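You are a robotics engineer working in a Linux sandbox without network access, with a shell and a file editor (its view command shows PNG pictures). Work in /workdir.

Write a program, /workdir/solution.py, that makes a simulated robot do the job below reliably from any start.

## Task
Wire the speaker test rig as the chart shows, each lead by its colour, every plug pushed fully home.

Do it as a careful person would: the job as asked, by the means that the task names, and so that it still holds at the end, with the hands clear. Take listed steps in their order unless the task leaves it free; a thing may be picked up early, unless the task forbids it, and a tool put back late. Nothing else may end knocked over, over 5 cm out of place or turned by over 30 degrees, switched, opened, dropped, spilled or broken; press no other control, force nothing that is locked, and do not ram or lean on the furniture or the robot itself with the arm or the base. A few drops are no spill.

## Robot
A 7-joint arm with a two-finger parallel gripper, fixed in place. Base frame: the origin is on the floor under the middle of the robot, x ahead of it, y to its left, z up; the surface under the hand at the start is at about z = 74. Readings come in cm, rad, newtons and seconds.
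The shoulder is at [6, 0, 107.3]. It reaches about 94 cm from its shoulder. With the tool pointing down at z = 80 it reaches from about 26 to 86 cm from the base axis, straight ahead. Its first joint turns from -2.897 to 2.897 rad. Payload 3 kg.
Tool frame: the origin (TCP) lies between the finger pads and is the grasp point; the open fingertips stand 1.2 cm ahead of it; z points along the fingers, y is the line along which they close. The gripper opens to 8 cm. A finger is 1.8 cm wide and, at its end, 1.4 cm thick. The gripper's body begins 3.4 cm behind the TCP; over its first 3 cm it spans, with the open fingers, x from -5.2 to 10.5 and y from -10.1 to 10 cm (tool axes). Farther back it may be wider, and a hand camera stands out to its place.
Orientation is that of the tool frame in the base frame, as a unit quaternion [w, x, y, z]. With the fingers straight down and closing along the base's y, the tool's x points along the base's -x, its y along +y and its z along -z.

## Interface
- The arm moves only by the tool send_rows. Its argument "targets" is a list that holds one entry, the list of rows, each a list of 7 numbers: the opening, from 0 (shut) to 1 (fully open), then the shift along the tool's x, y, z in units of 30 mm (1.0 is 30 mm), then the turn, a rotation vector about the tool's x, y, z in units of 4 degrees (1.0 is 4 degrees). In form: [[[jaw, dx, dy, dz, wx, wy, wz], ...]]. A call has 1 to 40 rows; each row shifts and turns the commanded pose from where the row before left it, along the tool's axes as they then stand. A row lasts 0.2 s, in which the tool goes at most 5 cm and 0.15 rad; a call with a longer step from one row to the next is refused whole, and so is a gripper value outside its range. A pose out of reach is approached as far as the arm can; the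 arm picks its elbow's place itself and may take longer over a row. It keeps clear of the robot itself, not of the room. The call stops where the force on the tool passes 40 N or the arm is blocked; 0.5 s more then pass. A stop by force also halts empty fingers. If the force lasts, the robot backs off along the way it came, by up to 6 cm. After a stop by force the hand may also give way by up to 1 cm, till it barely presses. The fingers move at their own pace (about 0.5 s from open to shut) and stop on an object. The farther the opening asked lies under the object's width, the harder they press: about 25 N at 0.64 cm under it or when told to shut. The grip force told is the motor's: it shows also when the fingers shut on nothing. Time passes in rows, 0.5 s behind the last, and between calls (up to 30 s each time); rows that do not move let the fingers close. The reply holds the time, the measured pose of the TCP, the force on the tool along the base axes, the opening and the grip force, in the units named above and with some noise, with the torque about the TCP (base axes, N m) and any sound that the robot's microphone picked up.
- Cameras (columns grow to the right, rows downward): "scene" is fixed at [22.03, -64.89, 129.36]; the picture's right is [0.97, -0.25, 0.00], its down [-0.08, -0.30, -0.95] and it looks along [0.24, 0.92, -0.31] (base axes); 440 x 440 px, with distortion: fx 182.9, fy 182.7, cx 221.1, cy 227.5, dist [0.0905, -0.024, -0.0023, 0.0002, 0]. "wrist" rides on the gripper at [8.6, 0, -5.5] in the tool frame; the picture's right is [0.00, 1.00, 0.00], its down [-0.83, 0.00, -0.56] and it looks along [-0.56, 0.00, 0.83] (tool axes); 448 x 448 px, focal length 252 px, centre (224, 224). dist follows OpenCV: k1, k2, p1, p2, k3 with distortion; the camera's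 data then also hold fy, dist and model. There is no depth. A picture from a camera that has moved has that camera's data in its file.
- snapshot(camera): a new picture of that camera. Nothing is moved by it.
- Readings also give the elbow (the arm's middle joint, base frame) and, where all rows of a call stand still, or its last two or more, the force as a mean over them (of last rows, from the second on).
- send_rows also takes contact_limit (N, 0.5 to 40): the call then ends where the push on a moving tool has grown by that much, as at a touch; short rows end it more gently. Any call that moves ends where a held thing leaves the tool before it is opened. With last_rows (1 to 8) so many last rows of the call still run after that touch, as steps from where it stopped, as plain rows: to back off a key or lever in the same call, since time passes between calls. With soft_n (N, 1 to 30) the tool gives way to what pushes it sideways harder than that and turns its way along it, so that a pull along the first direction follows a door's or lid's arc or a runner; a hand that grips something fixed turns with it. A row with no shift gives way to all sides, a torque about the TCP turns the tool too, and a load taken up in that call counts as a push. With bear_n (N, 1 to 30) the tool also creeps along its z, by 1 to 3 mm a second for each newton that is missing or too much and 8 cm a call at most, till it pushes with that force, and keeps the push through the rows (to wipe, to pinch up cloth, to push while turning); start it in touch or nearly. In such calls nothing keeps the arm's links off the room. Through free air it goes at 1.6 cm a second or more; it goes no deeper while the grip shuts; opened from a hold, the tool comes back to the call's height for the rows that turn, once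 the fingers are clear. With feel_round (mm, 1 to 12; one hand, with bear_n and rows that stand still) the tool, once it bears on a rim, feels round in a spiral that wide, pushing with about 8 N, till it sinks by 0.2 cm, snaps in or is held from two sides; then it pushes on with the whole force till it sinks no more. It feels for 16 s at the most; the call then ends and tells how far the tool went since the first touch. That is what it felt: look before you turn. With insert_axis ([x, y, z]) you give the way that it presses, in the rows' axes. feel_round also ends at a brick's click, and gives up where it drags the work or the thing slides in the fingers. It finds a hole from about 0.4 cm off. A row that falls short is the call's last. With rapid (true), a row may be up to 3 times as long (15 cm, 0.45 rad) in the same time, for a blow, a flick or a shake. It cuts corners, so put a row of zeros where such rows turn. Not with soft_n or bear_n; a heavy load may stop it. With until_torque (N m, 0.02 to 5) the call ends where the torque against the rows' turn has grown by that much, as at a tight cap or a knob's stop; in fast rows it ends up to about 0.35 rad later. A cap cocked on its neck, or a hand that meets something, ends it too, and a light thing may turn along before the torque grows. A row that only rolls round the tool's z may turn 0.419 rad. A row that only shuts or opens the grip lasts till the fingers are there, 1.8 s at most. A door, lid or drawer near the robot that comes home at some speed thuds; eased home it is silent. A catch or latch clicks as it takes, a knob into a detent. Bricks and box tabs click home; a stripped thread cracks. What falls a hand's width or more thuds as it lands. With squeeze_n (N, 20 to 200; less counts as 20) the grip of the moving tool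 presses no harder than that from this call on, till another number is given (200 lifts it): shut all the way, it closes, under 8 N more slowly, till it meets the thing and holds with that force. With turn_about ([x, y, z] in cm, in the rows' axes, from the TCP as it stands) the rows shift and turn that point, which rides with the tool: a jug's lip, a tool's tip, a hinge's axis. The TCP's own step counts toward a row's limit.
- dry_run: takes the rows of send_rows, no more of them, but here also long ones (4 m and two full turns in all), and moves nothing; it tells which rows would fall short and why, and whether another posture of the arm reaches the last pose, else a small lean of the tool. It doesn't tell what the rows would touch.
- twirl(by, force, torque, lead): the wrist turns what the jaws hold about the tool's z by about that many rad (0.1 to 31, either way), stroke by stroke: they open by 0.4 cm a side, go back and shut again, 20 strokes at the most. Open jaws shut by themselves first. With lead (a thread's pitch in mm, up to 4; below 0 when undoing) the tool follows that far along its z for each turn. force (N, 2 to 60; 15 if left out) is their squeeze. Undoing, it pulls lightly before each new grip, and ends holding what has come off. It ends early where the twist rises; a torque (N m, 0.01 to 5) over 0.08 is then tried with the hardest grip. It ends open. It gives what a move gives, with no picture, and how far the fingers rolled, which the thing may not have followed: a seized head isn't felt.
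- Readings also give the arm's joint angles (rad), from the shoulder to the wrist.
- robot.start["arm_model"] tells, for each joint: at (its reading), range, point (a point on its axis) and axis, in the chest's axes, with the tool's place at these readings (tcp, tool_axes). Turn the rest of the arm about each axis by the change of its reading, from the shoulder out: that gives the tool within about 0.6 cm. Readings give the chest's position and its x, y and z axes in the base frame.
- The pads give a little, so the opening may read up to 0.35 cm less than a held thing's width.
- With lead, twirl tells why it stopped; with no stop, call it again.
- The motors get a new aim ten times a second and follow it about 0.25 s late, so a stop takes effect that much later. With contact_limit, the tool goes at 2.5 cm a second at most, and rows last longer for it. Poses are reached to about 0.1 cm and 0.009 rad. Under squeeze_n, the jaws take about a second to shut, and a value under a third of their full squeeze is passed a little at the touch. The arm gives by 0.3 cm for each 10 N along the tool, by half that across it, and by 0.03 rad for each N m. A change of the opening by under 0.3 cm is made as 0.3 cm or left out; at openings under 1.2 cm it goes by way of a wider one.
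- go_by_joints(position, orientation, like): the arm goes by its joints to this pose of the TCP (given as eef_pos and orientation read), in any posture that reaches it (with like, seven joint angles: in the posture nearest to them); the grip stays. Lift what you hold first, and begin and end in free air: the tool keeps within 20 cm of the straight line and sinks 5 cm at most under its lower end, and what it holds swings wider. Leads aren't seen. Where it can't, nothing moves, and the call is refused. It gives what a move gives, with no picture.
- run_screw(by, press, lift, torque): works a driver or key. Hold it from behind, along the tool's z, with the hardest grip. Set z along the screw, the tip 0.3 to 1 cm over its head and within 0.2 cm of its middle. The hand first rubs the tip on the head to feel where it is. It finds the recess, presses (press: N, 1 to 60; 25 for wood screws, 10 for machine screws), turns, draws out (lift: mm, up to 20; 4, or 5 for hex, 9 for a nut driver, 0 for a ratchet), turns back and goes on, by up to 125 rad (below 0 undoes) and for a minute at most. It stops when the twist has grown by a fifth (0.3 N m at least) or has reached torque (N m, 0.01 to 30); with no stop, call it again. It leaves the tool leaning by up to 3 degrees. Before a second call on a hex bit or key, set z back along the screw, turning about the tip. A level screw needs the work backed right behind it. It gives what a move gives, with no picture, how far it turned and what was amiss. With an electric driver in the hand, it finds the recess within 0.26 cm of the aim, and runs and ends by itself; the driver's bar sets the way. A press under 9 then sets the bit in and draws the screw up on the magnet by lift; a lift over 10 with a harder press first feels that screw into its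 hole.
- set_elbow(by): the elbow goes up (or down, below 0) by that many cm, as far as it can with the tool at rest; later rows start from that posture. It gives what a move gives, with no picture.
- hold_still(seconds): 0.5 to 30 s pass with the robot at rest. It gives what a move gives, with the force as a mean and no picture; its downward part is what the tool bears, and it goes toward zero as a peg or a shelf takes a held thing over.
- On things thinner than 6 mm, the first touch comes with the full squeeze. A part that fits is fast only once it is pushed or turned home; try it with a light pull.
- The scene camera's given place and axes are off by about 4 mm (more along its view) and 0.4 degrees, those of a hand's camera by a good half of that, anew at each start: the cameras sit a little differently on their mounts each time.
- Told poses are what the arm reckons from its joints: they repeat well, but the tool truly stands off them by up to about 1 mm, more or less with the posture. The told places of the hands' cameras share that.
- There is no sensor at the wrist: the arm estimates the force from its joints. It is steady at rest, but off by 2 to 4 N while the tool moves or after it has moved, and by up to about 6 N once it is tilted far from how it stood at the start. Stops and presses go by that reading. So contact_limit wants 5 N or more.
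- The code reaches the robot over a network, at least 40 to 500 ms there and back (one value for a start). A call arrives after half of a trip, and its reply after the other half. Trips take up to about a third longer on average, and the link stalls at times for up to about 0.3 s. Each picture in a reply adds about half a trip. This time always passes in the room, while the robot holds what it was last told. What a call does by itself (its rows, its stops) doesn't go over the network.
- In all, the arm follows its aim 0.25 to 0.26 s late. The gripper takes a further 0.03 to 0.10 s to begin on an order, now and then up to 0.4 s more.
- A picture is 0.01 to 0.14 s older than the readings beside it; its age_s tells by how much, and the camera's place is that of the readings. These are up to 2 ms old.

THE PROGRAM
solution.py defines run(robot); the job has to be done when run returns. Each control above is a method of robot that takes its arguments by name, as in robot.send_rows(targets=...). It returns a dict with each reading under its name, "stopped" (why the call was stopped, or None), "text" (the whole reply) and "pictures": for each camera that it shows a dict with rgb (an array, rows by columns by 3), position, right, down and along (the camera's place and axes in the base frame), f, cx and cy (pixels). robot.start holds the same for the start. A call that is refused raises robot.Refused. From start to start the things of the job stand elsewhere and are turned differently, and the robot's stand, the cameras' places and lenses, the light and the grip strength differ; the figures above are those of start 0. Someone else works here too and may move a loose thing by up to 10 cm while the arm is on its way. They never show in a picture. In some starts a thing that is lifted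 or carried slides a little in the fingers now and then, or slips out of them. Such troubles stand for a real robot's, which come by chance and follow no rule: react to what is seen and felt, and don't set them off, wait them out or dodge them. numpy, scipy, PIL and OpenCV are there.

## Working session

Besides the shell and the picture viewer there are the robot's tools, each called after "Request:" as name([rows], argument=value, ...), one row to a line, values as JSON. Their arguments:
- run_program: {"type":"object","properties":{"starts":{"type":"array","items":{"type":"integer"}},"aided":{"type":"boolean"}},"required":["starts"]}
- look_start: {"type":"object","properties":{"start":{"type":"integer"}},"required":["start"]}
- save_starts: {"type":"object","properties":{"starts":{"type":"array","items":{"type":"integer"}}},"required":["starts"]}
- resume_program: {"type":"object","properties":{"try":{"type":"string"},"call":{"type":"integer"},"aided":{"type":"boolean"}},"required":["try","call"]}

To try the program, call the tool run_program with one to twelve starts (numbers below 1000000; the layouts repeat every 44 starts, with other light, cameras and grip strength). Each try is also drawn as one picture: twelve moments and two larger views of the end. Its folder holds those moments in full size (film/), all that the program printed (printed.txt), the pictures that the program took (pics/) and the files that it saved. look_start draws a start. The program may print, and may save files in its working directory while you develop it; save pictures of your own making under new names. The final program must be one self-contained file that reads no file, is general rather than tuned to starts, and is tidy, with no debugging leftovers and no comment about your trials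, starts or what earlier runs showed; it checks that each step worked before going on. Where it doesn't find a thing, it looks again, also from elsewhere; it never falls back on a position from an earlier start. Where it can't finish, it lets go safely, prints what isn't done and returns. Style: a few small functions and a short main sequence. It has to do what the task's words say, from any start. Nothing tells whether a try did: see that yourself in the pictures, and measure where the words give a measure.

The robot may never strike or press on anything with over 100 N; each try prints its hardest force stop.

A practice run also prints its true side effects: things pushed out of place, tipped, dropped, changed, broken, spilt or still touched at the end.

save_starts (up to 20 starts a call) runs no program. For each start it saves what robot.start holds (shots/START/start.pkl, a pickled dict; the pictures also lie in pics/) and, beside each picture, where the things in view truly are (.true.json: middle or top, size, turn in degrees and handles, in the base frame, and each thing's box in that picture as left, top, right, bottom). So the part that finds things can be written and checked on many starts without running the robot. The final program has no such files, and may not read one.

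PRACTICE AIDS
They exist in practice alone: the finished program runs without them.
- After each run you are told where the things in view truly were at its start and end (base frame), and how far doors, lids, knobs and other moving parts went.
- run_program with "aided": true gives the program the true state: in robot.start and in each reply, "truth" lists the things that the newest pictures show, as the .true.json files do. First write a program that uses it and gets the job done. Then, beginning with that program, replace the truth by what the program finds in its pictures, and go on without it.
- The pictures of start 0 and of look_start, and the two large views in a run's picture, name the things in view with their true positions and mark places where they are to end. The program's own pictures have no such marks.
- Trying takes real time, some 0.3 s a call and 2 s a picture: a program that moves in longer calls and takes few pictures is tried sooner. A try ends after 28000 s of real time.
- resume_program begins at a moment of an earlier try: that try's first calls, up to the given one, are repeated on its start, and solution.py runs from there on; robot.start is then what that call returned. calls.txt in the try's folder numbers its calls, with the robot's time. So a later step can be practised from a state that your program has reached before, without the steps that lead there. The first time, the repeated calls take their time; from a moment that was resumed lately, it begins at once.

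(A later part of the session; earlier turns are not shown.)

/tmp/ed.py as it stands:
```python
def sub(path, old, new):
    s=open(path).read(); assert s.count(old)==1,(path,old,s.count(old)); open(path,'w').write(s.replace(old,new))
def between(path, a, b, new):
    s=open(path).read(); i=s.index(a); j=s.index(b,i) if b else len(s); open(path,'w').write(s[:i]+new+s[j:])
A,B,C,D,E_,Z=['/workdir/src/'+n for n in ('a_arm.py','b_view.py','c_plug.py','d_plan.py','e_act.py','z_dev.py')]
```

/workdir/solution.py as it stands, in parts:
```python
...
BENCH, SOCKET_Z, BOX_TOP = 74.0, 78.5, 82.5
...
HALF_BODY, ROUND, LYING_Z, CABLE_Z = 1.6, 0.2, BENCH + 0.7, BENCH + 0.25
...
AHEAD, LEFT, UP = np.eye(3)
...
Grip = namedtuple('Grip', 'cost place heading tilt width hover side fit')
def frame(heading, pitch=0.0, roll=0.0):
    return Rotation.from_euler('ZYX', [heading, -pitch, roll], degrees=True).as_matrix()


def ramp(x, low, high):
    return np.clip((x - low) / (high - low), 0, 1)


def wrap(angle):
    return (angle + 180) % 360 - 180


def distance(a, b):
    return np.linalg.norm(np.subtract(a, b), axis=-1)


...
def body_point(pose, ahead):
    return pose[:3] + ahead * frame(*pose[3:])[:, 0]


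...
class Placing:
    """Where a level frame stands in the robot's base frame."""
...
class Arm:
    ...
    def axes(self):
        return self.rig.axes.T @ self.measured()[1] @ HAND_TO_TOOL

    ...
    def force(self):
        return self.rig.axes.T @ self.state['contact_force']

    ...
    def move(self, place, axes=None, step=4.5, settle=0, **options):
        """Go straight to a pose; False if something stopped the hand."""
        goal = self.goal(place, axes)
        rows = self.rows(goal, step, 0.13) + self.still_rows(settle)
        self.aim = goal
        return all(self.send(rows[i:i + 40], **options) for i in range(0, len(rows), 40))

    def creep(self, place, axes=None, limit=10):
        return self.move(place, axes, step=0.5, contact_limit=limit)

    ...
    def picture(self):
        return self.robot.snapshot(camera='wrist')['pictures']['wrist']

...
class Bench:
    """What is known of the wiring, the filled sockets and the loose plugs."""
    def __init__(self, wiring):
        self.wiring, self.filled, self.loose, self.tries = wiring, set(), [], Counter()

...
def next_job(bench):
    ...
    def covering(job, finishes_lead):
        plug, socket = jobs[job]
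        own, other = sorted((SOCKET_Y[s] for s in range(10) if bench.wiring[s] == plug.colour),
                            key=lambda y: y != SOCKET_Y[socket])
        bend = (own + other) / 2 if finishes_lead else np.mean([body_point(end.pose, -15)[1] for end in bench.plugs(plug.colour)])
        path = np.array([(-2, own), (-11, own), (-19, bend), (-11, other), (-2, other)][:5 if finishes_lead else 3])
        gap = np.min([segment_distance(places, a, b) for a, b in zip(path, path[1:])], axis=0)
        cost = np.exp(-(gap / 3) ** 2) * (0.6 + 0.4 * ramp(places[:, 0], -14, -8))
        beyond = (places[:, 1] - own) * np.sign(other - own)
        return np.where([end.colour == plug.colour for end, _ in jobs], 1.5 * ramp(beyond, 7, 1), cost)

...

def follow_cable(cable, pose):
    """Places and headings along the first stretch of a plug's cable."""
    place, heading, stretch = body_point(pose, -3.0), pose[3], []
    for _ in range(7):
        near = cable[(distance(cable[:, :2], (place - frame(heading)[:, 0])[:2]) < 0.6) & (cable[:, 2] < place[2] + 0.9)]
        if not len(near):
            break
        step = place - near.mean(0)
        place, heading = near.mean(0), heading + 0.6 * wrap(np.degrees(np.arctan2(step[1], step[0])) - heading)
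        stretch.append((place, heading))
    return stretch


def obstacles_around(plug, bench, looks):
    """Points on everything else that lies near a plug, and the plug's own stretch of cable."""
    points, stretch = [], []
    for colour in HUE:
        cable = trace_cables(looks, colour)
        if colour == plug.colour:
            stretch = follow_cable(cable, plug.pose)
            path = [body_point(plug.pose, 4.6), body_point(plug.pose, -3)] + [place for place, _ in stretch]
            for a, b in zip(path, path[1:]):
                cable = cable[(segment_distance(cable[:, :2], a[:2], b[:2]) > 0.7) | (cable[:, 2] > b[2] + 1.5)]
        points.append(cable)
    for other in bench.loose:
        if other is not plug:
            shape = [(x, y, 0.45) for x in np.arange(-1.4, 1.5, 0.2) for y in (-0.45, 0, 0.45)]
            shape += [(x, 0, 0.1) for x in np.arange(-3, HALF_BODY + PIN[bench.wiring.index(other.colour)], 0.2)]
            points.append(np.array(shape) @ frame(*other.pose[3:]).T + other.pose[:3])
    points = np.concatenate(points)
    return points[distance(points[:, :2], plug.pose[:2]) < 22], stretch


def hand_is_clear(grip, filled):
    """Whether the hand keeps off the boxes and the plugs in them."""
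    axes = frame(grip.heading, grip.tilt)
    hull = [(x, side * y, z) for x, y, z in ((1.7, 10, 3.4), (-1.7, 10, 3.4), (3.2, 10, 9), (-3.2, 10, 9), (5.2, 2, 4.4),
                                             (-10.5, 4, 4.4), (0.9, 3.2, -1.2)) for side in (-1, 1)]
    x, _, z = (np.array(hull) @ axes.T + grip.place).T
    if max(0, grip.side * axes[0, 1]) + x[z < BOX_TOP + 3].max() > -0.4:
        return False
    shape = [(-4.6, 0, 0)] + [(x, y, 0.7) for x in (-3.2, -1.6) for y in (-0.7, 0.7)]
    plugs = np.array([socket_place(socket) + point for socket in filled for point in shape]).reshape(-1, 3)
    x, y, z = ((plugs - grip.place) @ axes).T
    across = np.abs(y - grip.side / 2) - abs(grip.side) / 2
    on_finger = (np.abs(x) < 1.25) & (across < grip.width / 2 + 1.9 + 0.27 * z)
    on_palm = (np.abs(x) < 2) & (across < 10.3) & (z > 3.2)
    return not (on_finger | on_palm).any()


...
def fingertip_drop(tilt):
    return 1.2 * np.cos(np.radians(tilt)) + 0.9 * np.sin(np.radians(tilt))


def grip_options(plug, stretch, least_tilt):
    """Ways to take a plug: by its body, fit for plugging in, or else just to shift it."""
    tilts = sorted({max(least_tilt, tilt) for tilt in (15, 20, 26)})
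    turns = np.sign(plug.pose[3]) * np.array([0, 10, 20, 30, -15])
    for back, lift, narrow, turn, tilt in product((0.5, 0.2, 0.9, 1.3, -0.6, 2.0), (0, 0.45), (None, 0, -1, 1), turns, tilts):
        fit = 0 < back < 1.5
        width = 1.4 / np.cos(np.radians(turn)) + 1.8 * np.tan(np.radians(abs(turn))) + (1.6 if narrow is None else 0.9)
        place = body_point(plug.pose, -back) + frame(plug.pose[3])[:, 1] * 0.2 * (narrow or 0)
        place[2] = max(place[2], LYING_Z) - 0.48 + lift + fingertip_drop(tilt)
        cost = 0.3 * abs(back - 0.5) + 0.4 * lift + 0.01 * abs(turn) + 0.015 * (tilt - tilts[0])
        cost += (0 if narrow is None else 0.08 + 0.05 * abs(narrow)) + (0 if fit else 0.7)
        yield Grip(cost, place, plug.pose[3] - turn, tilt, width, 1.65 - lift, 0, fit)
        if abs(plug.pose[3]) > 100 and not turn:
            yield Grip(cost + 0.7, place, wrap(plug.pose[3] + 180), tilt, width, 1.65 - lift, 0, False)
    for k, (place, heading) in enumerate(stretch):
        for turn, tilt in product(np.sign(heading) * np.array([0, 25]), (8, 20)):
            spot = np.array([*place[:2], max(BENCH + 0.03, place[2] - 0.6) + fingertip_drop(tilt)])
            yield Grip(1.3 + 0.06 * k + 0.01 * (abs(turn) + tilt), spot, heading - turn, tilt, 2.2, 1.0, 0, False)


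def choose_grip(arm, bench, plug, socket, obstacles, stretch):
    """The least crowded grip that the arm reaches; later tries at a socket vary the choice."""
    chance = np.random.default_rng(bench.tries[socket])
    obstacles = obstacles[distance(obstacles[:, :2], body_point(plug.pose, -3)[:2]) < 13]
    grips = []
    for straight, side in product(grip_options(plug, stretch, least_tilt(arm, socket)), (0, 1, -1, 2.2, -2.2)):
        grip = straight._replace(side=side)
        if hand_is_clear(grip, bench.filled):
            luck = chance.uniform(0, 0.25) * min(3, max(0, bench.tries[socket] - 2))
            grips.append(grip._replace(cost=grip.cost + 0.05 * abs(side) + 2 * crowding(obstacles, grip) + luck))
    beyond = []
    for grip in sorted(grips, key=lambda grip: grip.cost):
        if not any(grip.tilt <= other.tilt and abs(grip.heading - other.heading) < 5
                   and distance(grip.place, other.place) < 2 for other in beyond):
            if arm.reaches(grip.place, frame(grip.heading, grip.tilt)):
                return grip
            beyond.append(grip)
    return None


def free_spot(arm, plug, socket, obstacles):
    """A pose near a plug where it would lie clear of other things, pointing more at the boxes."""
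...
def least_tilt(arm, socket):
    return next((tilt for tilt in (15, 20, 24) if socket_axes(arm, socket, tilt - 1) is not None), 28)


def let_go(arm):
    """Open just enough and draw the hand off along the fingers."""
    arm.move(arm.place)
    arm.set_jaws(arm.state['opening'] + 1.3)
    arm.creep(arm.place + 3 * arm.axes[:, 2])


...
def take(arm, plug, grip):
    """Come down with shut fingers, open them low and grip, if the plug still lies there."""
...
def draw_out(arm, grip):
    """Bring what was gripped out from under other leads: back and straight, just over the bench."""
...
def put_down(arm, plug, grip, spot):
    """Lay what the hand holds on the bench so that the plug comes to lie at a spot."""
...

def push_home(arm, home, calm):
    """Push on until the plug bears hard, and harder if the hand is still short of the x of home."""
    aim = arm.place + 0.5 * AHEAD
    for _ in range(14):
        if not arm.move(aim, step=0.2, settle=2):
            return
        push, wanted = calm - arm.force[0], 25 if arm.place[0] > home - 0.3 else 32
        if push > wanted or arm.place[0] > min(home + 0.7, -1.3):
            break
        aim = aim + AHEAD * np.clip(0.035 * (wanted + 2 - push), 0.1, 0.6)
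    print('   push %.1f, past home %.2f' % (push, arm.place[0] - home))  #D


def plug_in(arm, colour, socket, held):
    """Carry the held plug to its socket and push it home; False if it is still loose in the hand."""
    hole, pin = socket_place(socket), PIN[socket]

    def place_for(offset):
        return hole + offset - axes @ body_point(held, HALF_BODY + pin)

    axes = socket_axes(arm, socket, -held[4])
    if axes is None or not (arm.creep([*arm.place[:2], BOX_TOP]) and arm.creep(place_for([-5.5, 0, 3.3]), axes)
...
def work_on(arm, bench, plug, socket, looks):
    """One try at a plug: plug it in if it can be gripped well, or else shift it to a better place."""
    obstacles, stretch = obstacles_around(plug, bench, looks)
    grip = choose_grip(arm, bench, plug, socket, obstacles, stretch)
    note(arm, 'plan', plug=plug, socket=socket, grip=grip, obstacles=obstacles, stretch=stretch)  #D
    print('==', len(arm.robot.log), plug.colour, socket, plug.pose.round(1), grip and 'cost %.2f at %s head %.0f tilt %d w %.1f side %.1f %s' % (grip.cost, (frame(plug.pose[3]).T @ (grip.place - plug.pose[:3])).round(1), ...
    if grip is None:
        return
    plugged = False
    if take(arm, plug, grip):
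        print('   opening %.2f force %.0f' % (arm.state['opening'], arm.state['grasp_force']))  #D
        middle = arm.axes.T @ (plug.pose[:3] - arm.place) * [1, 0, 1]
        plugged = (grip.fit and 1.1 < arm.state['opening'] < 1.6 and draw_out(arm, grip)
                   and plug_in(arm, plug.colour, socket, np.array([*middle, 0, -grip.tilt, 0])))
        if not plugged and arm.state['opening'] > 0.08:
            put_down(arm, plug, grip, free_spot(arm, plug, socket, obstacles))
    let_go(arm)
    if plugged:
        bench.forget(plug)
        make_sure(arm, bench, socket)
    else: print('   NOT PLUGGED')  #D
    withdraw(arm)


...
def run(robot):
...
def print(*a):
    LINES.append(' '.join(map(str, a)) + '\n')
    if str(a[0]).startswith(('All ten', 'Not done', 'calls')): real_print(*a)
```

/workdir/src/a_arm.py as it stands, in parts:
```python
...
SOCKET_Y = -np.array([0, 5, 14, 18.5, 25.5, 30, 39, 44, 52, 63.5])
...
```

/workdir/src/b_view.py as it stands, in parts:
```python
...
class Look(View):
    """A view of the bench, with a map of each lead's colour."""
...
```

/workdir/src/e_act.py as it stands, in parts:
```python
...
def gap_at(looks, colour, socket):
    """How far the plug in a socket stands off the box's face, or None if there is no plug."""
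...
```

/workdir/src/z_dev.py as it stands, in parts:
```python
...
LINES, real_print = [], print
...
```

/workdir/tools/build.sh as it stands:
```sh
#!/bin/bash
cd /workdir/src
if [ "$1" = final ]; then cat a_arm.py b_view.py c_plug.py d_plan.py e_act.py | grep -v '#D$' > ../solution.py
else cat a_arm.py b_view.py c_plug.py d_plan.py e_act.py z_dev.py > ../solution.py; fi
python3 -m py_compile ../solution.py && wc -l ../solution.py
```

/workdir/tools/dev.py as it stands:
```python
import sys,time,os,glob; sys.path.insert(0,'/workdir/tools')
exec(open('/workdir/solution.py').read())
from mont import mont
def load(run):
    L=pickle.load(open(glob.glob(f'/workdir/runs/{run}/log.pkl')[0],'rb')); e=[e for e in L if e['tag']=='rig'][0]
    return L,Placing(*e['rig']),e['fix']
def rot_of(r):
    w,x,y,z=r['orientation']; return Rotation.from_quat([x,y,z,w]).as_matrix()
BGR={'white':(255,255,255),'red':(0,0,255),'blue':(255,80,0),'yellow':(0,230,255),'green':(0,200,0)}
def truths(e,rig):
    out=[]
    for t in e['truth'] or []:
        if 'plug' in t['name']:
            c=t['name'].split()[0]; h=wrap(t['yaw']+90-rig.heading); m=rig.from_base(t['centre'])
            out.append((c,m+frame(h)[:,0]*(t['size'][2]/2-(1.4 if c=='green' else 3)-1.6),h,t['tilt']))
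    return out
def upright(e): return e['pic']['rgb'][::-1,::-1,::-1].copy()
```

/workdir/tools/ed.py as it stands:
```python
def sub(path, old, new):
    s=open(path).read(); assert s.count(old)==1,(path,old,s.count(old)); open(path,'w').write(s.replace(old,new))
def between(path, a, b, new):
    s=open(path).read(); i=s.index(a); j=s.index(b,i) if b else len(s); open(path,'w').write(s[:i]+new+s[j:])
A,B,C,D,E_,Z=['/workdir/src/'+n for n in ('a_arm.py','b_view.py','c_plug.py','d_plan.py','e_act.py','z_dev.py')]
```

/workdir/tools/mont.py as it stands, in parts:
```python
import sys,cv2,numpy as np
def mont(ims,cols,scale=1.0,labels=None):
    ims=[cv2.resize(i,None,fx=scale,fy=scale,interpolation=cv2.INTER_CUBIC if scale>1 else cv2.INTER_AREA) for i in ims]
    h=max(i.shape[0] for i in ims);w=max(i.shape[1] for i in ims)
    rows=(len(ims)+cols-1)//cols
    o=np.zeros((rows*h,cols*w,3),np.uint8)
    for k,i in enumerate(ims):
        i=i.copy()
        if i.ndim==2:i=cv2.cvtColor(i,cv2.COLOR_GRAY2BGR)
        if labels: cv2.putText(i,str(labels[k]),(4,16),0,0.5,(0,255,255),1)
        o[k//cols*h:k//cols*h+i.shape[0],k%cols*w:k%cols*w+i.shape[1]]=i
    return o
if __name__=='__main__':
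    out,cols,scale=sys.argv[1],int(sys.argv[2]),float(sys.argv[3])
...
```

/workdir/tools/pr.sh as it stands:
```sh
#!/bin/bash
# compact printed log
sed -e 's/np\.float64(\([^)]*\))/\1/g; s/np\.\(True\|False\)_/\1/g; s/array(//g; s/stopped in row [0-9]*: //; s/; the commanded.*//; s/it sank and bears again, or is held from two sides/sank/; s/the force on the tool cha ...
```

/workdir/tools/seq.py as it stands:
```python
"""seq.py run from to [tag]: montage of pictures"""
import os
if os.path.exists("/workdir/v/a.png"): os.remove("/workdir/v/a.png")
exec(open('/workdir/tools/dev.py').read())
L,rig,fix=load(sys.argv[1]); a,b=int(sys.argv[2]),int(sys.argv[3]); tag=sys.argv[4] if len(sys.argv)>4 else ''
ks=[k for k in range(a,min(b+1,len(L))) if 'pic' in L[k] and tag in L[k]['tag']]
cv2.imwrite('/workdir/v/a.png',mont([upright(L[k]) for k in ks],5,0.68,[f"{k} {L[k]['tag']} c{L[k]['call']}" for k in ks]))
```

View /workdir/v/a.png

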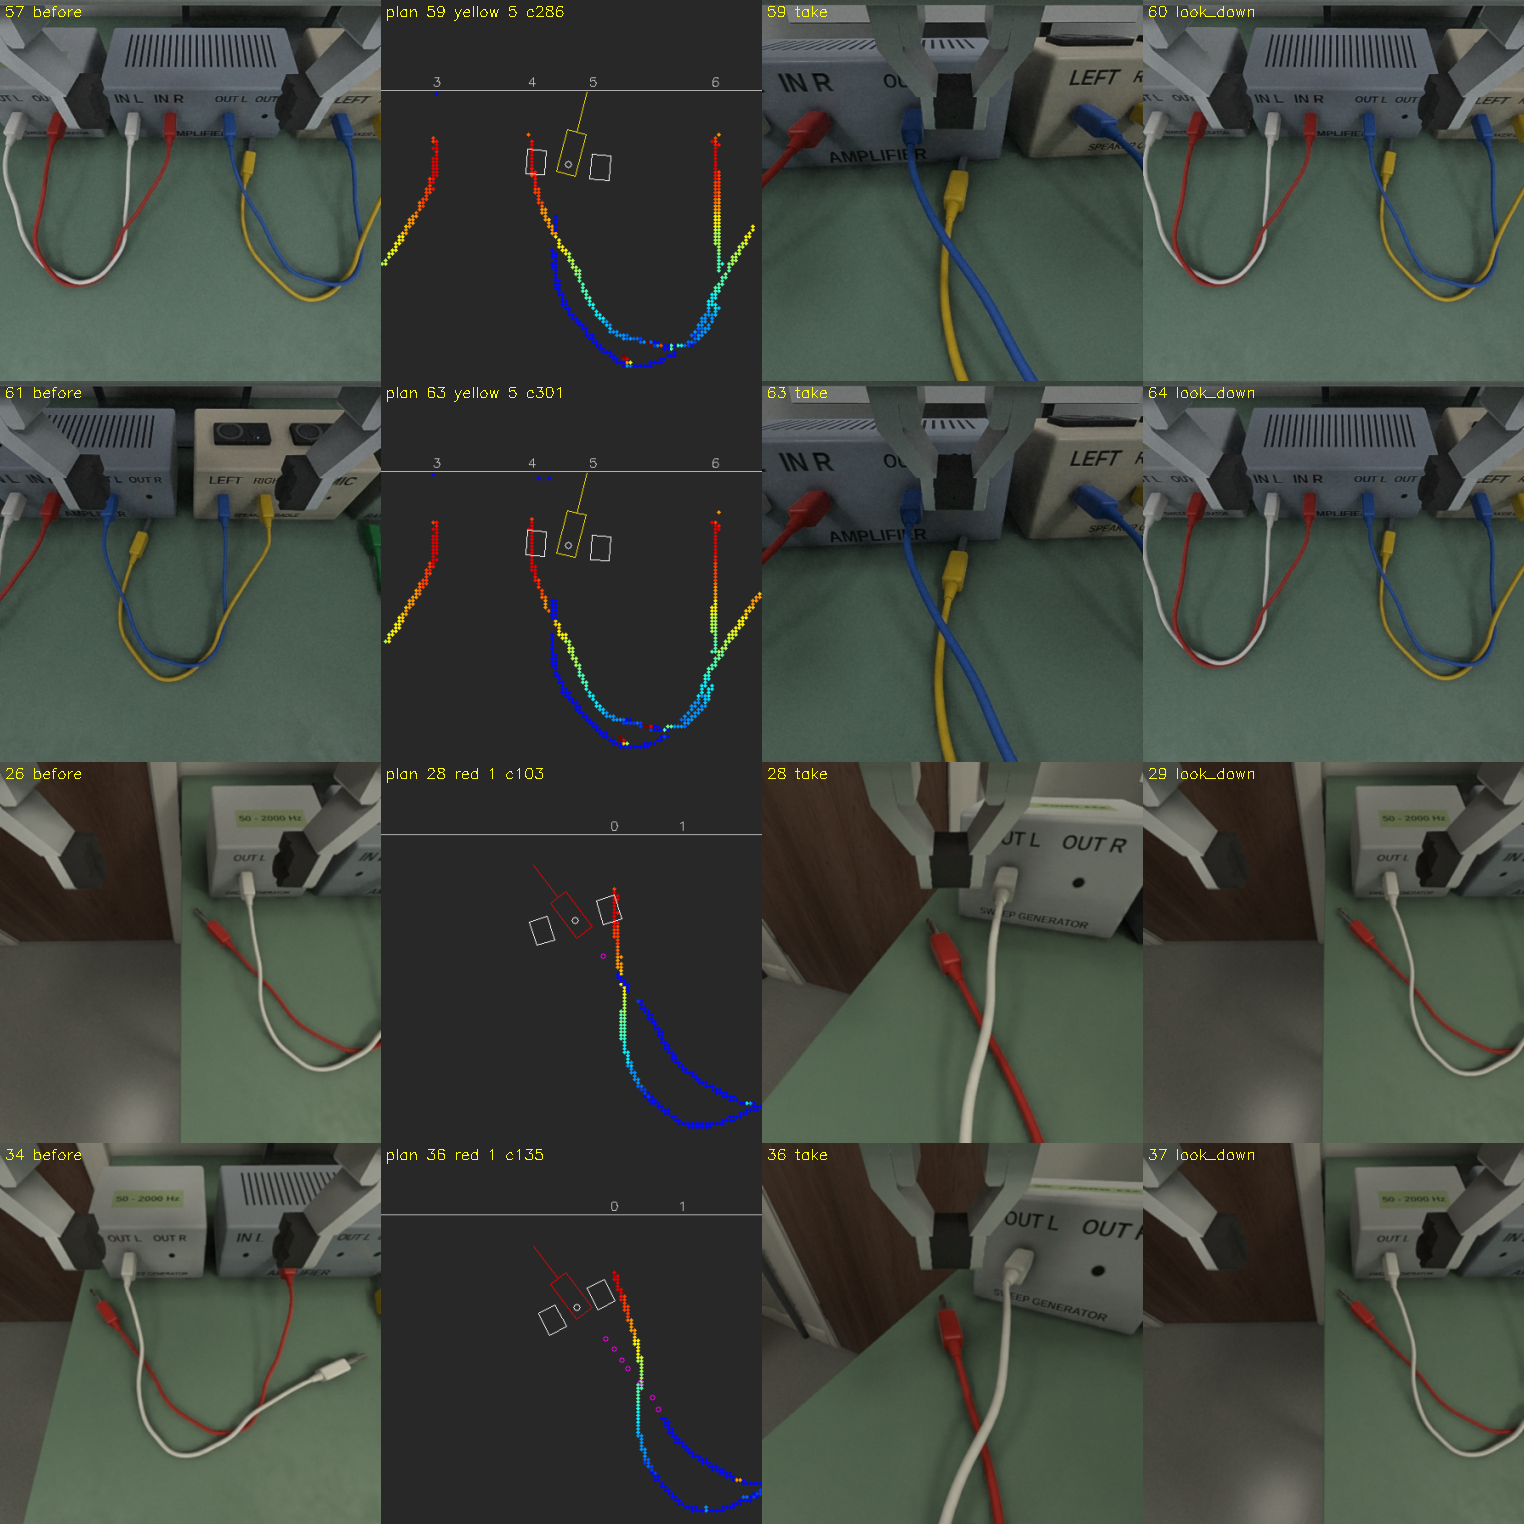

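```bash
cd /workdir && cp -r src src_v2 && cat > /tmp/e.py <<'E'
exec(open('tools/ed.py').read())
sub(C,"self.wiring, self.filled, self.loose, self.tries = wiring, set(), [], Counter()",
      "self.wiring, self.filled, self.loose = wiring, set(), []\n        self.tries, self.snagged = Counter(), set()")
between(D,"def follow_cable","def obstacles_around",'''def follow_cable(cable, pose):
    """Places and headings along the first stretch of a plug's cable."""
    place, heading, stretch = body_point(pose, -3.0), pose[3], []
    while len(stretch) < 9 and len(cable):
        steps = place - cable
        gaps, turns = np.hypot(*steps.T[:2]), np.abs(wrap(np.degrees(np.arctan2(steps[:, 1], steps[:, 0])) - heading))
        cost = np.where((gaps > 0.9) & (turns < 85), gaps + turns / 60 + np.abs(steps[:, 2]), np.inf)
        if cost.min() > 3.5:
            break
        step = place - cable[distance(cable, cable[cost.argmin()]) < 0.55].mean(0)
        place, heading = place - step, heading + 0.7 * wrap(np.degrees(np.arctan2(step[1], step[0])) - heading)
        stretch.append((place, heading))
    return stretch


''')
sub(D,"shape = [(-4.6, 0, 0)] + [","shape = [(-5.8, 0, 0), (-4.6, 0, 0)] + [")
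sub(D,"""        beyond = (places[:, 1] - own)""","""        cost += 0.6 * ramp(places[:, 0], -9, -7) * ramp(np.abs(places[:, 1] - own), 5, 3.5)
        beyond = (places[:, 1] - own)""")
between(D,"def grip_options","def choose_grip",'''def body_grips(plug, least_tilt):
    """Ways to take a plug by its body: fit for plugging in, or else just to shift it."""
    tilts = sorted({max(least_tilt, tilt) for tilt in (15, 20, 26)})
    turns = np.sign(plug.pose[3]) * np.array([0, 10, 20, 30, -15])
    for back, lift, narrow, turn, tilt in product((0.5, 0.2, 0.9, 1.3, -0.6, 2.0), (0, 0.45), (None, 0, -1, 1), turns, tilts):
        fit = 0.017 * abs(turn) < back < 1.5 and not (turn and back < 0.5)
        width = 1.4 / np.cos(np.radians(turn)) + 1.8 * np.tan(np.radians(abs(turn))) + (1.6 if narrow is None else 0.9)
        place = body_point(plug.pose, -back) + frame(plug.pose[3])[:, 1] * 0.2 * (narrow or 0)
        place[2] = max(place[2], LYING_Z) - 0.48 + lift + fingertip_drop(tilt)
        cost = 0.3 * abs(back - 0.5) + 0.4 * lift + 0.01 * abs(turn) + 0.015 * (tilt - tilts[0])
        cost += (0 if narrow is None else 0.08 + 0.05 * abs(narrow)) + (0 if fit else 0.7)
        yield Grip(cost, place, plug.pose[3] - turn, tilt, width, 1.65 - lift, 0, fit)
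        if abs(plug.pose[3]) > 100 and not turn:
            yield Grip(cost + 0.7, place, wrap(plug.pose[3] + 180), tilt, width, 1.65 - lift, 0, False)


def cable_grips(stretch, best):
    """Ways to take a plug's cable, about so many cm behind the plug."""
    for k, (place, heading) in enumerate(stretch):
        heading = wrap(heading + 180) if abs(wrap(heading)) > 110 else heading
        for turn, tilt in product(np.sign(heading) * np.array([0, 25]), (8, 20)):
            spot = np.array([*place[:2], max(BENCH + 0.03, place[2] - 0.6) + fingertip_drop(tilt)])
            cost = 1.3 + 0.06 * abs(k - best) + 0.01 * (abs(turn) + tilt)
            yield Grip(cost, spot, heading - turn, tilt, 2.2, 1.0, 0, False)


''')
sub(D,"fit = 0.017 * abs(turn) < back < 1.5 and not (turn and back < 0.5)","fit = (0.3 if turn else 0) < back < 1.5")
sub(D,"""    grips = []
    for straight, side in product(grip_options(plug, stretch, least_tilt(arm, socket)), (0, 1, -1, 2.2, -2.2)):""",
"""    if socket in bench.snagged:
        options = cable_grips(stretch, 4)
    else:
        options = [*body_grips(plug, least_tilt(arm, socket)), *cable_grips(stretch, 0)]
    grips = []
    for straight, side in product(options, (0, 1, -1, 2.2, -2.2)):""")
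sub(D,"body_point(plug.pose, -3)[:2]) < 13]","body_point(plug.pose, -3)[:2]) < 15]")
between(E_,"def push_home","def plug_in(",'''def lift_out(arm, grip, spot):
    """Hold a cable up, so that its plug hangs free of other leads, and lay it down at a spot."""
    x, y, z = grip.place
    arm.creep([x, y, z + 1.4])
    arm.creep([min(x, -14), y, z + 1.4])
    arm.creep([min(x, -14), y, z + 16], frame(grip.heading / 2, 8))
    arm.picture()  #D
    arm.creep([spot[0] - 3, spot[1], z + 16], frame(0, 8))
    arm.picture()  #D
    arm.creep([spot[0] - 3, spot[1], z + 9])
    arm.creep([spot[0] - 8, spot[1], BENCH + 2], limit=7)
    arm.picture()  #D


def push_home(arm, home, calm):
    """Push on until the plug bears hard; home is the hand's x at which that is expected."""
    aim = arm.place + 0.5 * AHEAD
    for _ in range(14):
        if not arm.move(aim, step=0.2, settle=2):
            return
        push = calm - arm.force[0]
        if push > 25 or arm.place[0] > min(home + 0.7, -1.3):
            break
        aim = aim + AHEAD * np.clip(0.035 * (27 - push), 0.1, 0.6)
    print('   push %.1f, past home %.2f' % (push, arm.place[0] - home))  #D


''')
between(E_,"    if grip is None:\n        return\n    plugged","    let_go(arm)\n    if plugged",'''    snagged = socket in bench.snagged
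    bench.snagged.discard(socket)
    if grip is None:
        return
    plugged = False
    if take(arm, plug, grip):
        print('   opening %.2f force %.0f' % (arm.state['opening'], arm.state['grasp_force']))  #D
        middle = arm.axes.T @ (plug.pose[:3] - arm.place) * [1, 0, 1]
        plugged = (grip.fit and 1.1 < arm.state['opening'] < 1.6 and draw_out(arm, grip)
                   and plug_in(arm, plug.colour, socket, np.array([*middle, 0, -grip.tilt, 0])))
        if not plugged and arm.state['stopped']:
            bench.snagged.add(socket)
        if snagged:
            lift_out(arm, grip, free_spot(arm, plug, socket, obstacles))
        elif not plugged and arm.state['opening'] > 0.08:
            put_down(arm, plug, grip, free_spot(arm, plug, socket, obstacles))
''')
E
python3 /tmp/e.py && cat > tools/res.py <<'E'
"""res.py RUN filled-digits [snagged digits] [extra code]: append a resume hook to the dev build"""
import subprocess,sys
subprocess.run(['/workdir/tools/build.sh'])
argv=sys.argv
exec(open('/workdir/tools/dev.py').read())
L,rig,fix=load(argv[1])
open('/workdir/solution.py','a').write(f'''
def locate_rig(arm): arm.rig, arm.mount = Placing(*{[float(v) for v in (*rig.origin[:2],rig.heading)]}), np.array({[float(v) for v in fix]}); arm.width = 8
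def read_chart(arm): return ['white','red','white','red','blue','yellow','blue','yellow','green','green']
_init = Bench.__init__
def _i(s, w): _init(s, w); s.filled = set(map(int, "{argv[2]}")); s.snagged = set(map(int, "{argv[3] if len(argv)>3 else ''}"))
Bench.__init__ = _i
{argv[4] if len(argv)>4 else ''}
''')
E
python3 tools/res.py 015_start11 0123746 "" "MOST_TRIES=4
def wire_up(arm, bench):
    bench.filled |= {8, 9}
    plug_in_loose_ends(arm, bench)"; sed -n '204,212p' runs/015_start11/calls.txt
```

```text
1126 ../solution.py
204 342.1 s snapshot
205 349.4 s send_rows
206 350.9 s send_rows
207 352.8 s go_by_joints
208 353.0 s snapshot
209 355.1 s go_by_joints
210 355.3 s snapshot
211 355.8 s dry_run
212 356.7 s dry_run
```

Request:
resume_program(try="015_start11", call=207)

```text
start 11: the program ran to its end; ended at 465 s after 63 calls; force stops 0; side effects: none; picture: runs/016_start11/film.png
truly, at the start (base frame, cm): white lead middle [50.0, 24.9, 74.3]; white plug middle [56.1, 36.3, 74.7], turned -45.0 degrees; white plug middle [61.1, 31.4, 74.7], turned -45.0 degrees; red lead middle [40.4, 40.9, 74.3]; red plug middle [42.7, 53.6, 74.7], turned -26.0 degrees; red plug middle [49.0, 50.5, 74.7], turned -26.0 degrees; blue lead middle [62.2, 6.1, 74.3]; blue plug middle [61.2, 19.0, 74.7], turned -11.0 degrees; blue plug middle [68.0, 17.4, 74.7], turned -10.0 degrees; yellow lead middle [50.5, 19.8, 74.4]; yellow plug middle [55.9, 31.5, 74.7], turned -41.0 degrees; yellow plug middle [61.2, 26.9, 74.7], turned -41.0 degrees; green lead middle [62.7, -4.1, 74.3]; green plug middle [68.1, 7.0, 74.7], turned -40.0 degrees; green plug middle [73.1, 1.8, 74.7], turned -44.0 degrees
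truly, at the end (base frame, cm): white lead middle [42.0, 45.3, 76.1]; white plug middle [44.0, 59.5, 78.5], turned -45.0 degrees; white plug middle [53.9, 49.6, 78.5], turned -45.0 degrees; red lead middle [43.4, 43.7, 76.5]; red plug middle [47.5, 56.0, 78.5], turned -45.0 degrees; red plug middle [57.1, 46.5, 78.5], turned -45.0 degrees; blue lead middle [62.2, 6.1, 74.3]; blue plug middle [61.2, 19.0, 74.7], turned -11.0 degrees; blue plug middle [68.0, 17.4, 74.7], turned -10.0 degrees; yellow lead middle [61.5, 25.4, 76.3]; yellow plug middle [65.2, 38.3, 78.5], turned -45.0 degrees; yellow plug middle [75.1, 28.4, 78.5], turned -45.0 degrees; green lead middle [62.7, -4.1, 74.3]; green plug middle [68.1, 7.0, 74.7], turned -40.0 degrees; green plug middle [73.1, 1.8, 74.7], turned -44.0 degrees
All ten plugs are home.
calls 63 pictures 11 time 464.9
```

```bash
cd /workdir && bash tools/pr.sh 016_start11 | cut -c1-200; cat > /tmp/s.py <<'E'
exec(open('/workdir/tools/dev.py').read())
L=pickle.load(open(f'/workdir/runs/{sys.argv[1]}/log.pkl','rb'))
ks=[k for k in range(len(L)) if 'pic' in L[k]][int(sys.argv[2]):int(sys.argv[3])]
cv2.imwrite('/workdir/v/a.png',mont([upright(L[k]) for k in ks],5,0.68,[f"{k} {L[k]['tag']} c{L[k]['call']}" for k in ks]))
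E
python3 tools/seq.py 016_start11 0 30
```

```text
== 7 yellow 5 [-12.5 -15.2 75. -24.5 -4.5 -3.6] cost 1.78 at [-4.3 -2.1 1.7] head 54 tilt 20 w 2.2 side 0.0 SHIFT
 above [ 0.16 0.06 -0.01 -3.47 -1.09 -6.01] 0.72
 short 0.05
 opening 0.32 force 26
 put down at [-11. -22.2 0. ]
 NOT PLUGGED
== 11 yellow 5 [-14.3 -17.5 74.9 47.9 3.1 -4.8] cost 0.06 at [-0.5 0. 0.9] head 48 tilt 15 w 3.0 side 0.0 fit
 above [ 0.09 0.01 -0.02 -0.21 0.52 0.86] 0.77
 short 0.05
 opening 1.33 force 26
 held [ 0.6 -0.13 -1.18 0.06 -9.86 0. ] 0.79 guess [ 0.24 0. -1.02 0. -15. 0. ] front -10.4
 hole [ 0. -0.01 0.03]
 feel [ 1.98 -0.01 -0.01] sank
 push 28.4, past home 0.14
 depth [ 3.14 -0.03 -0.09] None
 gap 5 yellow 0.23 share 0.79 dy 0.02 roll 2 1
All ten plugs are home.
calls 63 pictures 11 time 464.9
```

```bash
cd /workdir && python3 tools/res.py 015_start11 0123746 "5" "MOST_TRIES=4
def wire_up(arm, bench):
    bench.filled |= {8, 9}
    plug_in_loose_ends(arm, bench)"; grep go_by runs/015_start11/calls.txt | awk '$1>230 && $1<330' | tr '\n' ';'
```

```text
1126 ../solution.py
236 402.5 s go_by_joints;238 404.8 s go_by_joints;258 440.7 s go_by_joints;260 442.5 s go_by_joints;280 477.7 s go_by_joints;282 480.1 s go_by_joints;302 516.4 s go_by_joints;304 517.9 s go_by_joints;324 554.5 s go_by_joints;326 557.2 s go_by_joints;
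```

Request:
resume_program(try="015_start11", call=236)

```text
start 11: the program ran to its end; ended at 578 s after 100 calls; force stops 0; side effects: none; picture: runs/017_start11/film.png
truly, at the start (base frame, cm): white lead middle [50.0, 24.9, 74.3]; white plug middle [56.1, 36.3, 74.7], turned -45.0 degrees; white plug middle [61.1, 31.4, 74.7], turned -45.0 degrees; red lead middle [40.4, 40.9, 74.3]; red plug middle [42.7, 53.6, 74.7], turned -26.0 degrees; red plug middle [49.0, 50.5, 74.7], turned -26.0 degrees; blue lead middle [62.2, 6.1, 74.3]; blue plug middle [61.2, 19.0, 74.7], turned -11.0 degrees; blue plug middle [68.0, 17.4, 74.7], turned -10.0 degrees; yellow lead middle [50.5, 19.8, 74.4]; yellow plug middle [55.9, 31.5, 74.7], turned -41.0 degrees; yellow plug middle [61.2, 26.9, 74.7], turned -41.0 degrees; green lead middle [62.7, -4.1, 74.3]; green plug middle [68.1, 7.0, 74.7], turned -40.0 degrees; green plug middle [73.1, 1.8, 74.7], turned -44.0 degrees
truly, at the end (base frame, cm): white lead middle [45.6, 44.4, 76.6]; white plug middle [44.0, 59.5, 78.5], turned -44.0 degrees; white plug middle [53.8, 49.6, 78.5], turned -45.0 degrees; red lead middle [46.6, 42.3, 77.9]; red plug middle [47.5, 56.0, 78.5], turned -45.0 degrees; red plug middle [57.1, 46.5, 78.5], turned -45.0 degrees; blue lead middle [62.2, 6.1, 74.3]; blue plug middle [61.2, 19.0, 74.7], turned -11.0 degrees; blue plug middle [68.0, 17.4, 74.7], turned -10.0 degrees; yellow lead middle [58.0, 24.9, 75.7]; yellow plug middle [45.8, 37.9, 75.3], turned 44.0 degrees; yellow plug middle [75.1, 28.4, 78.5], turned -45.0 degrees; green lead middle [62.7, -4.1, 74.3]; green plug middle [68.1, 7.0, 74.7], turned -40.0 degrees; green plug middle [73.1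, 1.8, 74.7], turned -44.0 degrees
All ten plugs are home.
calls 100 pictures 18 time 577.9
```

Request:
resume_program(try="015_start11", call=280)

```text
start 11: the program ran to its end; ended at 599 s after 69 calls; force stops 0; side effects: none; picture: runs/018_start11/film.png
truly, at the start (base frame, cm): white lead middle [50.0, 24.9, 74.3]; white plug middle [56.1, 36.3, 74.7], turned -45.0 degrees; white plug middle [61.1, 31.4, 74.7], turned -45.0 degrees; red lead middle [40.4, 40.9, 74.3]; red plug middle [42.7, 53.6, 74.7], turned -26.0 degrees; red plug middle [49.0, 50.5, 74.7], turned -26.0 degrees; blue lead middle [62.2, 6.1, 74.3]; blue plug middle [61.2, 19.0, 74.7], turned -11.0 degrees; blue plug middle [68.0, 17.4, 74.7], turned -10.0 degrees; yellow lead middle [50.5, 19.8, 74.4]; yellow plug middle [55.9, 31.5, 74.7], turned -41.0 degrees; yellow plug middle [61.2, 26.9, 74.7], turned -41.0 degrees; green lead middle [62.7, -4.1, 74.3]; green plug middle [68.1, 7.0, 74.7], turned -40.0 degrees; green plug middle [73.1, 1.8, 74.7], turned -44.0 degrees
truly, at the end (base frame, cm): white lead middle [45.3, 44.2, 77.5]; white plug middle [44.0, 59.5, 78.5], turned -44.0 degrees; white plug middle [53.8, 49.6, 78.5], turned -45.0 degrees; red lead middle [46.4, 42.1, 77.9]; red plug middle [47.5, 56.0, 78.5], turned -45.0 degrees; red plug middle [57.0, 46.5, 78.5], turned -45.0 degrees; blue lead middle [62.2, 6.1, 74.3]; blue plug middle [61.2, 19.0, 74.7], turned -11.0 degrees; blue plug middle [68.0, 17.4, 74.7], turned -10.0 degrees; yellow lead middle [61.3, 25.9, 76.3]; yellow plug middle [65.2, 38.3, 78.5], turned 58.0 degrees; yellow plug middle [75.1, 28.4, 78.5], turned -45.0 degrees; green lead middle [62.7,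 -4.1, 74.3]; green plug middle [68.1, 7.0, 74.7], turned -40.0 degrees; green plug middle [73.1, 1.8, 74.7], turned -44.0 degrees
All ten plugs are home.
calls 69 pictures 14 time 599.1
```

```bash
cd /workdir && for r in 017 018; do bash tools/pr.sh ${r}_start11 | cut -c1-160 | grep -v "above\|hole\|feel\|depth"; done; python3 tools/seq.py 017_start11 4 14; cp v/a.png /tmp/a1.png;  python3 tools/seq.py 018_start11 4 14; python3 -c "
import cv2,numpy as np
cv2.imwrite('/workdir/v/a.png',np.vstack([cv2.imread('/tmp/a1.png'),cv2.imread('/workdir/v/a.png')]))"
```

```text
== 7 yellow 5 [-11.2 -20.6 76.1 -16.5 8.2 -2.5] cost 1.38 at [-5.1 -4. -0.7] head 64 tilt 8 w 2.2 side 0.0 SHIFT
 short 0.07
 opening 0.32 force 26
 [27] stop in ['move', 'creep', 'lift_out', 'work_on']: contact
 NOT PLUGGED
== 14 yellow 5 [-11.8 -17.8 74.9 50.2 -3.9 -5.5] cost 1.44 at [-5.1 -0.2 1.1] head 56 tilt 8 w 2.2 side 0.0 SHIFT
 short 0.10
 opening 0.29 force 26
 put down at [-13. -24.8 0. ]
 [50] stop in ['move', 'creep', 'put_down', 'work_on']: contact
 NOT PLUGGED
== 18 yellow 5 [-11.9 -18.4 74.8 51.9 -1.2 -6.4] cost 1.45 at [-4. 0.1 1. ] head 48 tilt 8 w 2.2 side -1.0 SHIFT
 short 0.10
 opening 0.28 force 26
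 put down at [-13. -25.4 0. ]
 [72] stop in ['move', 'creep', 'put_down', 'work_on']: contact
 NOT PLUGGED
== 22 yellow 5 [-12.8 -18.1 74.9 70.9 -0.2 0.5] cost 1.46 at [-4.6 0.6 1.2] head 51 tilt 8 w 2.2 side 0.0 SHIFT
 short 0.08
 opening 0.29 force 26
 put down at [-13. -25.1 0. ]
 [94] stop in ['move', 'creep', 'put_down', 'work_on']: contact
 NOT PLUGGED
All ten plugs are home.
calls 100 pictures 18 time 577.9
== 7 yellow 5 [-11.2 -18.9 74.6 36.7 0.2 -13.1] cost 1.38 at [-7.7 -0.9 0.8] head 63 tilt 8 w 2.2 side 0.0 SHIFT
 short 0.14
 opening 0.30 force 26
 [22] stop in ['move', 'creep', 'lift_out', 'work_on']: contact
 [24] stop in ['move', 'creep', 'lift_out', 'work_on']: contact
 NOT PLUGGED
== 14 yellow 5 [-15.5 -20.6 74.9 81.5 0.2 -6.3] cost 0.36 at [-0.5 0. 0.9] head 62 tilt 15 w 3.7 side -2.2 fit
 short 0.03
 opening 1.32 force 26
 held [ 0.82 -0.1 -1.44 0.05 -15.78 0.07] 0.83 guess [ 0.2 0. -1.03 0. -15. 0. ] front -16.3
 push 25.5, past home 0.20
 gap 5 yellow 0.02 share 0.77 dy -0.00 roll -4 1
All ten plugs are home.
calls 69 pictures 14 time 599.1
```

View /workdir/v/a.png

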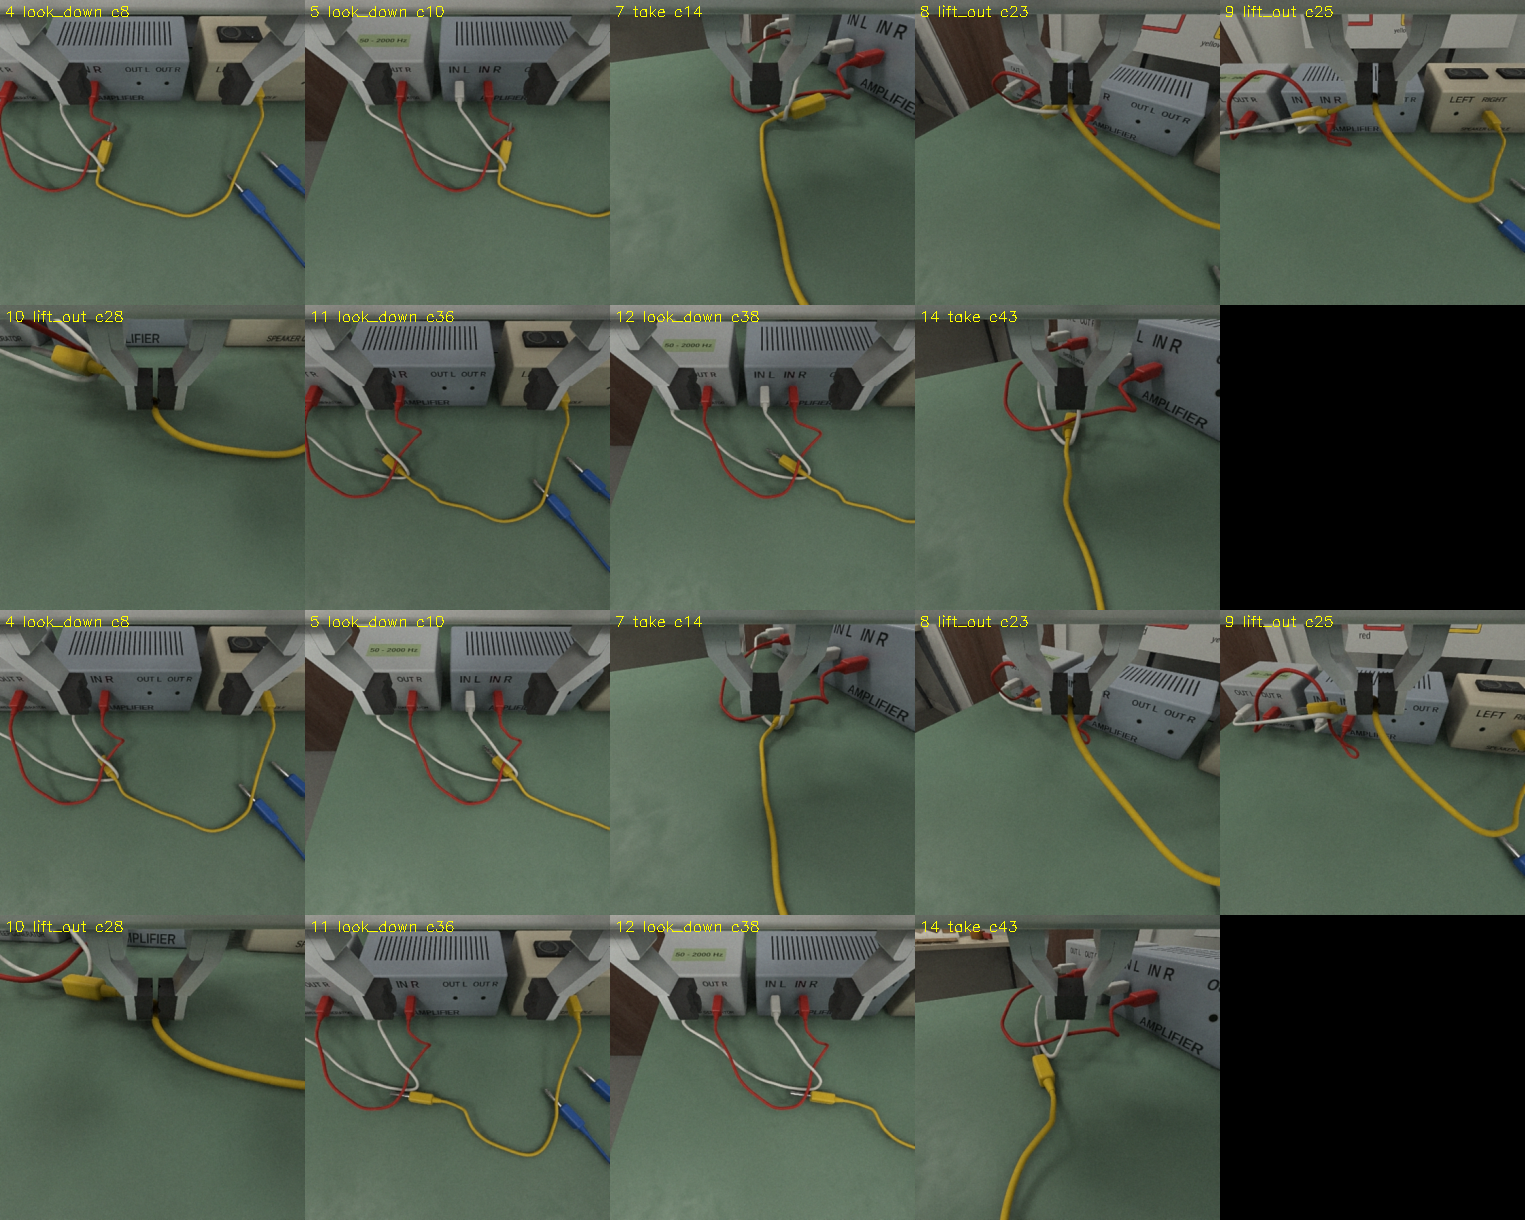

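```bash
cd /workdir && tools/build.sh && cat > /tmp/g.py <<'E'
exec(open('/workdir/tools/dev.py').read())
W=['white','red','white','red','blue','yellow','blue','yellow','green','green']
from multiprocessing import Pool
def one(run):
    L,rig,fix=load(run)
    looks=[Look(e['pic'],fix,rig) for e in L if e['tag']=='inspect_sockets'][:8]
    out=run
    for n in (2,3):
        out+='\n  '
        for s in (0,5,7,8,9):
            LINES.clear(); gap_at(sorted(looks,key=lambda l:abs(l.place[1]-SOCKET_Y[s]))[:n],W[s],s); w=LINES[-1].split(); out+=f' {s}:{w[3]}/{w[5]}'
    # empty sockets from calibration pictures
    looks=[Look(e['pic'],fix,rig) for e in L if e['tag']=='locate_rig']
    out+='  empty'
    for s in range(10):
        LINES.clear(); gap_at(sorted(looks,key=lambda l:abs(l.place[1]-SOCKET_Y[s]))[:2],W[s],s); out+=' '+LINES[-1].split()[5]
    return out
real_print('\n'.join(Pool(6).map(one,[d.split('/')[-1] for d in sorted(glob.glob('/workdir/runs/015*'))])))
E
nproc; python3 /tmp/g.py
```

```text
1126 ../solution.py
2
015_start10
   0:0.03/0.84 5:0.08/0.74 7:0.12/0.77 8:0.13/0.72 9:0.14/0.77
   0:0.01/0.79 5:0.09/0.76 7:0.10/0.77 8:0.12/0.74 9:0.14/0.50  empty 0.14 0.04 0.20 0.02 0.02 0.02 0.06 0.04 0.01 0.03
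015_start11
   0:0.12/0.84 5:0.55/0.04 7:0.06/0.78 8:0.05/0.76 9:0.06/0.79
   0:0.10/0.78 5:0.46/0.04 7:0.07/0.79 8:0.07/0.77 9:0.06/0.51  empty 0.16 0.09 0.22 0.01 0.02 0.03 0.04 0.04 0.01 0.01
015_start12
   0:0.09/0.78 5:0.10/0.77 7:0.12/0.77 8:0.08/0.74 9:0.07/0.78
   0:0.08/0.76 5:0.10/0.78 7:0.09/0.78 8:0.08/0.75 9:0.07/0.51  empty 0.14 0.03 0.18 0.01 0.02 0.07 0.05 0.03 0.01 0.02
015_start13
   0:0.07/0.82 5:0.06/0.75 7:0.10/0.78 8:0.08/0.73 9:0.09/0.78
   0:0.05/0.75 5:0.06/0.76 7:0.08/0.80 8:0.09/0.74 9:0.09/0.50  empty 0.13 0.03 0.18 0.02 0.02 0.02 0.07 0.04 0.02 0.04
015_start14
   0:0.07/0.81 5:0.09/0.77 7:0.09/0.76 8:0.11/0.71 9:0.13/0.75
   0:0.07/0.74 5:0.08/0.77 7:0.08/0.77 8:0.14/0.71 9:0.13/0.48  empty 0.14 0.05 0.20 0.00 0.02 0.06 0.03 0.05 0.02 0.03
015_start15
   0:0.08/0.83 5:0.05/0.82 7:0.05/0.81 8:0.08/0.77 9:0.05/0.78
   0:0.07/0.73 5:0.05/0.80 7:0.06/0.80 8:0.08/0.77 9:0.05/0.50  empty 0.12 0.04 0.18 0.03 0.03 0.01 0.07 0.05 0.01 0.04
015_start19
   0:0.06/0.83 5:0.06/0.74 7:0.01/0.77 8:0.01/0.69 9:0.09/0.77
   0:0.04/0.73 5:0.04/0.72 7:0.06/0.76 8:0.04/0.70 9:0.09/0.50  empty 0.13 0.02 0.22 0.01 0.03 0.03 0.03 0.04 0.00 0.03
015_start21
   0:0.11/0.84 5:0.06/0.76 7:0.09/0.81 8:0.08/0.71 9:0.08/0.77
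   0:0.11/0.78 5:0.07/0.77 7:0.08/0.78 8:0.09/0.72 9:0.08/0.50  empty 0.14 0.08 0.17 0.00 0.01 0.01 0.05 0.04 0.01 0.05
015_start22
   0:0.06/0.84 5:0.06/0.76 7:-0.01/0.80 8:0.01/0.75 9:0.00/0.79
   0:0.06/0.67 5:0.07/0.74 7:-0.01/0.79 8:0.00/0.71 9:0.00/0.51  empty 0.15 0.11 0.19 0.00 0.02 0.03 0.03 0.06 0.01 0.05
015_start24
   0:0.09/0.81 5:0.07/0.76 7:0.03/0.78 8:0.04/0.77 9:0.05/0.76
   0:0.06/0.73 5:0.07/0.72 7:0.05/0.78 8:0.06/0.75 9:0.05/0.49  empty 0.15 0.04 0.25 0.02 0.03 0.02 0.03 0.03 0.01 0.01
015_start3
   0:0.08/0.85 5:0.08/0.72 7:0.04/0.78 8:0.01/0.66 9:0.07/0.70
   0:0.06/0.72 5:0.08/0.69 7:0.06/0.76 8:0.06/0.72 9:0.12/0.46  empty 0.13 0.03 0.17 0.01 0.01 0.02 0.04 0.04 0.01 0.02
015_start9
   0:0.09/0.86 5:0.10/0.75 7:0.04/0.77 8:0.16/0.66 9:0.07/0.76
   0:0.07/0.75 5:0.08/0.77 7:0.06/0.79 8:0.16/0.68 9:0.07/0.49  empty 0.15 0.03 0.21 0.01 0.01 0.03 0.03 0.04 0.00 0.04
```

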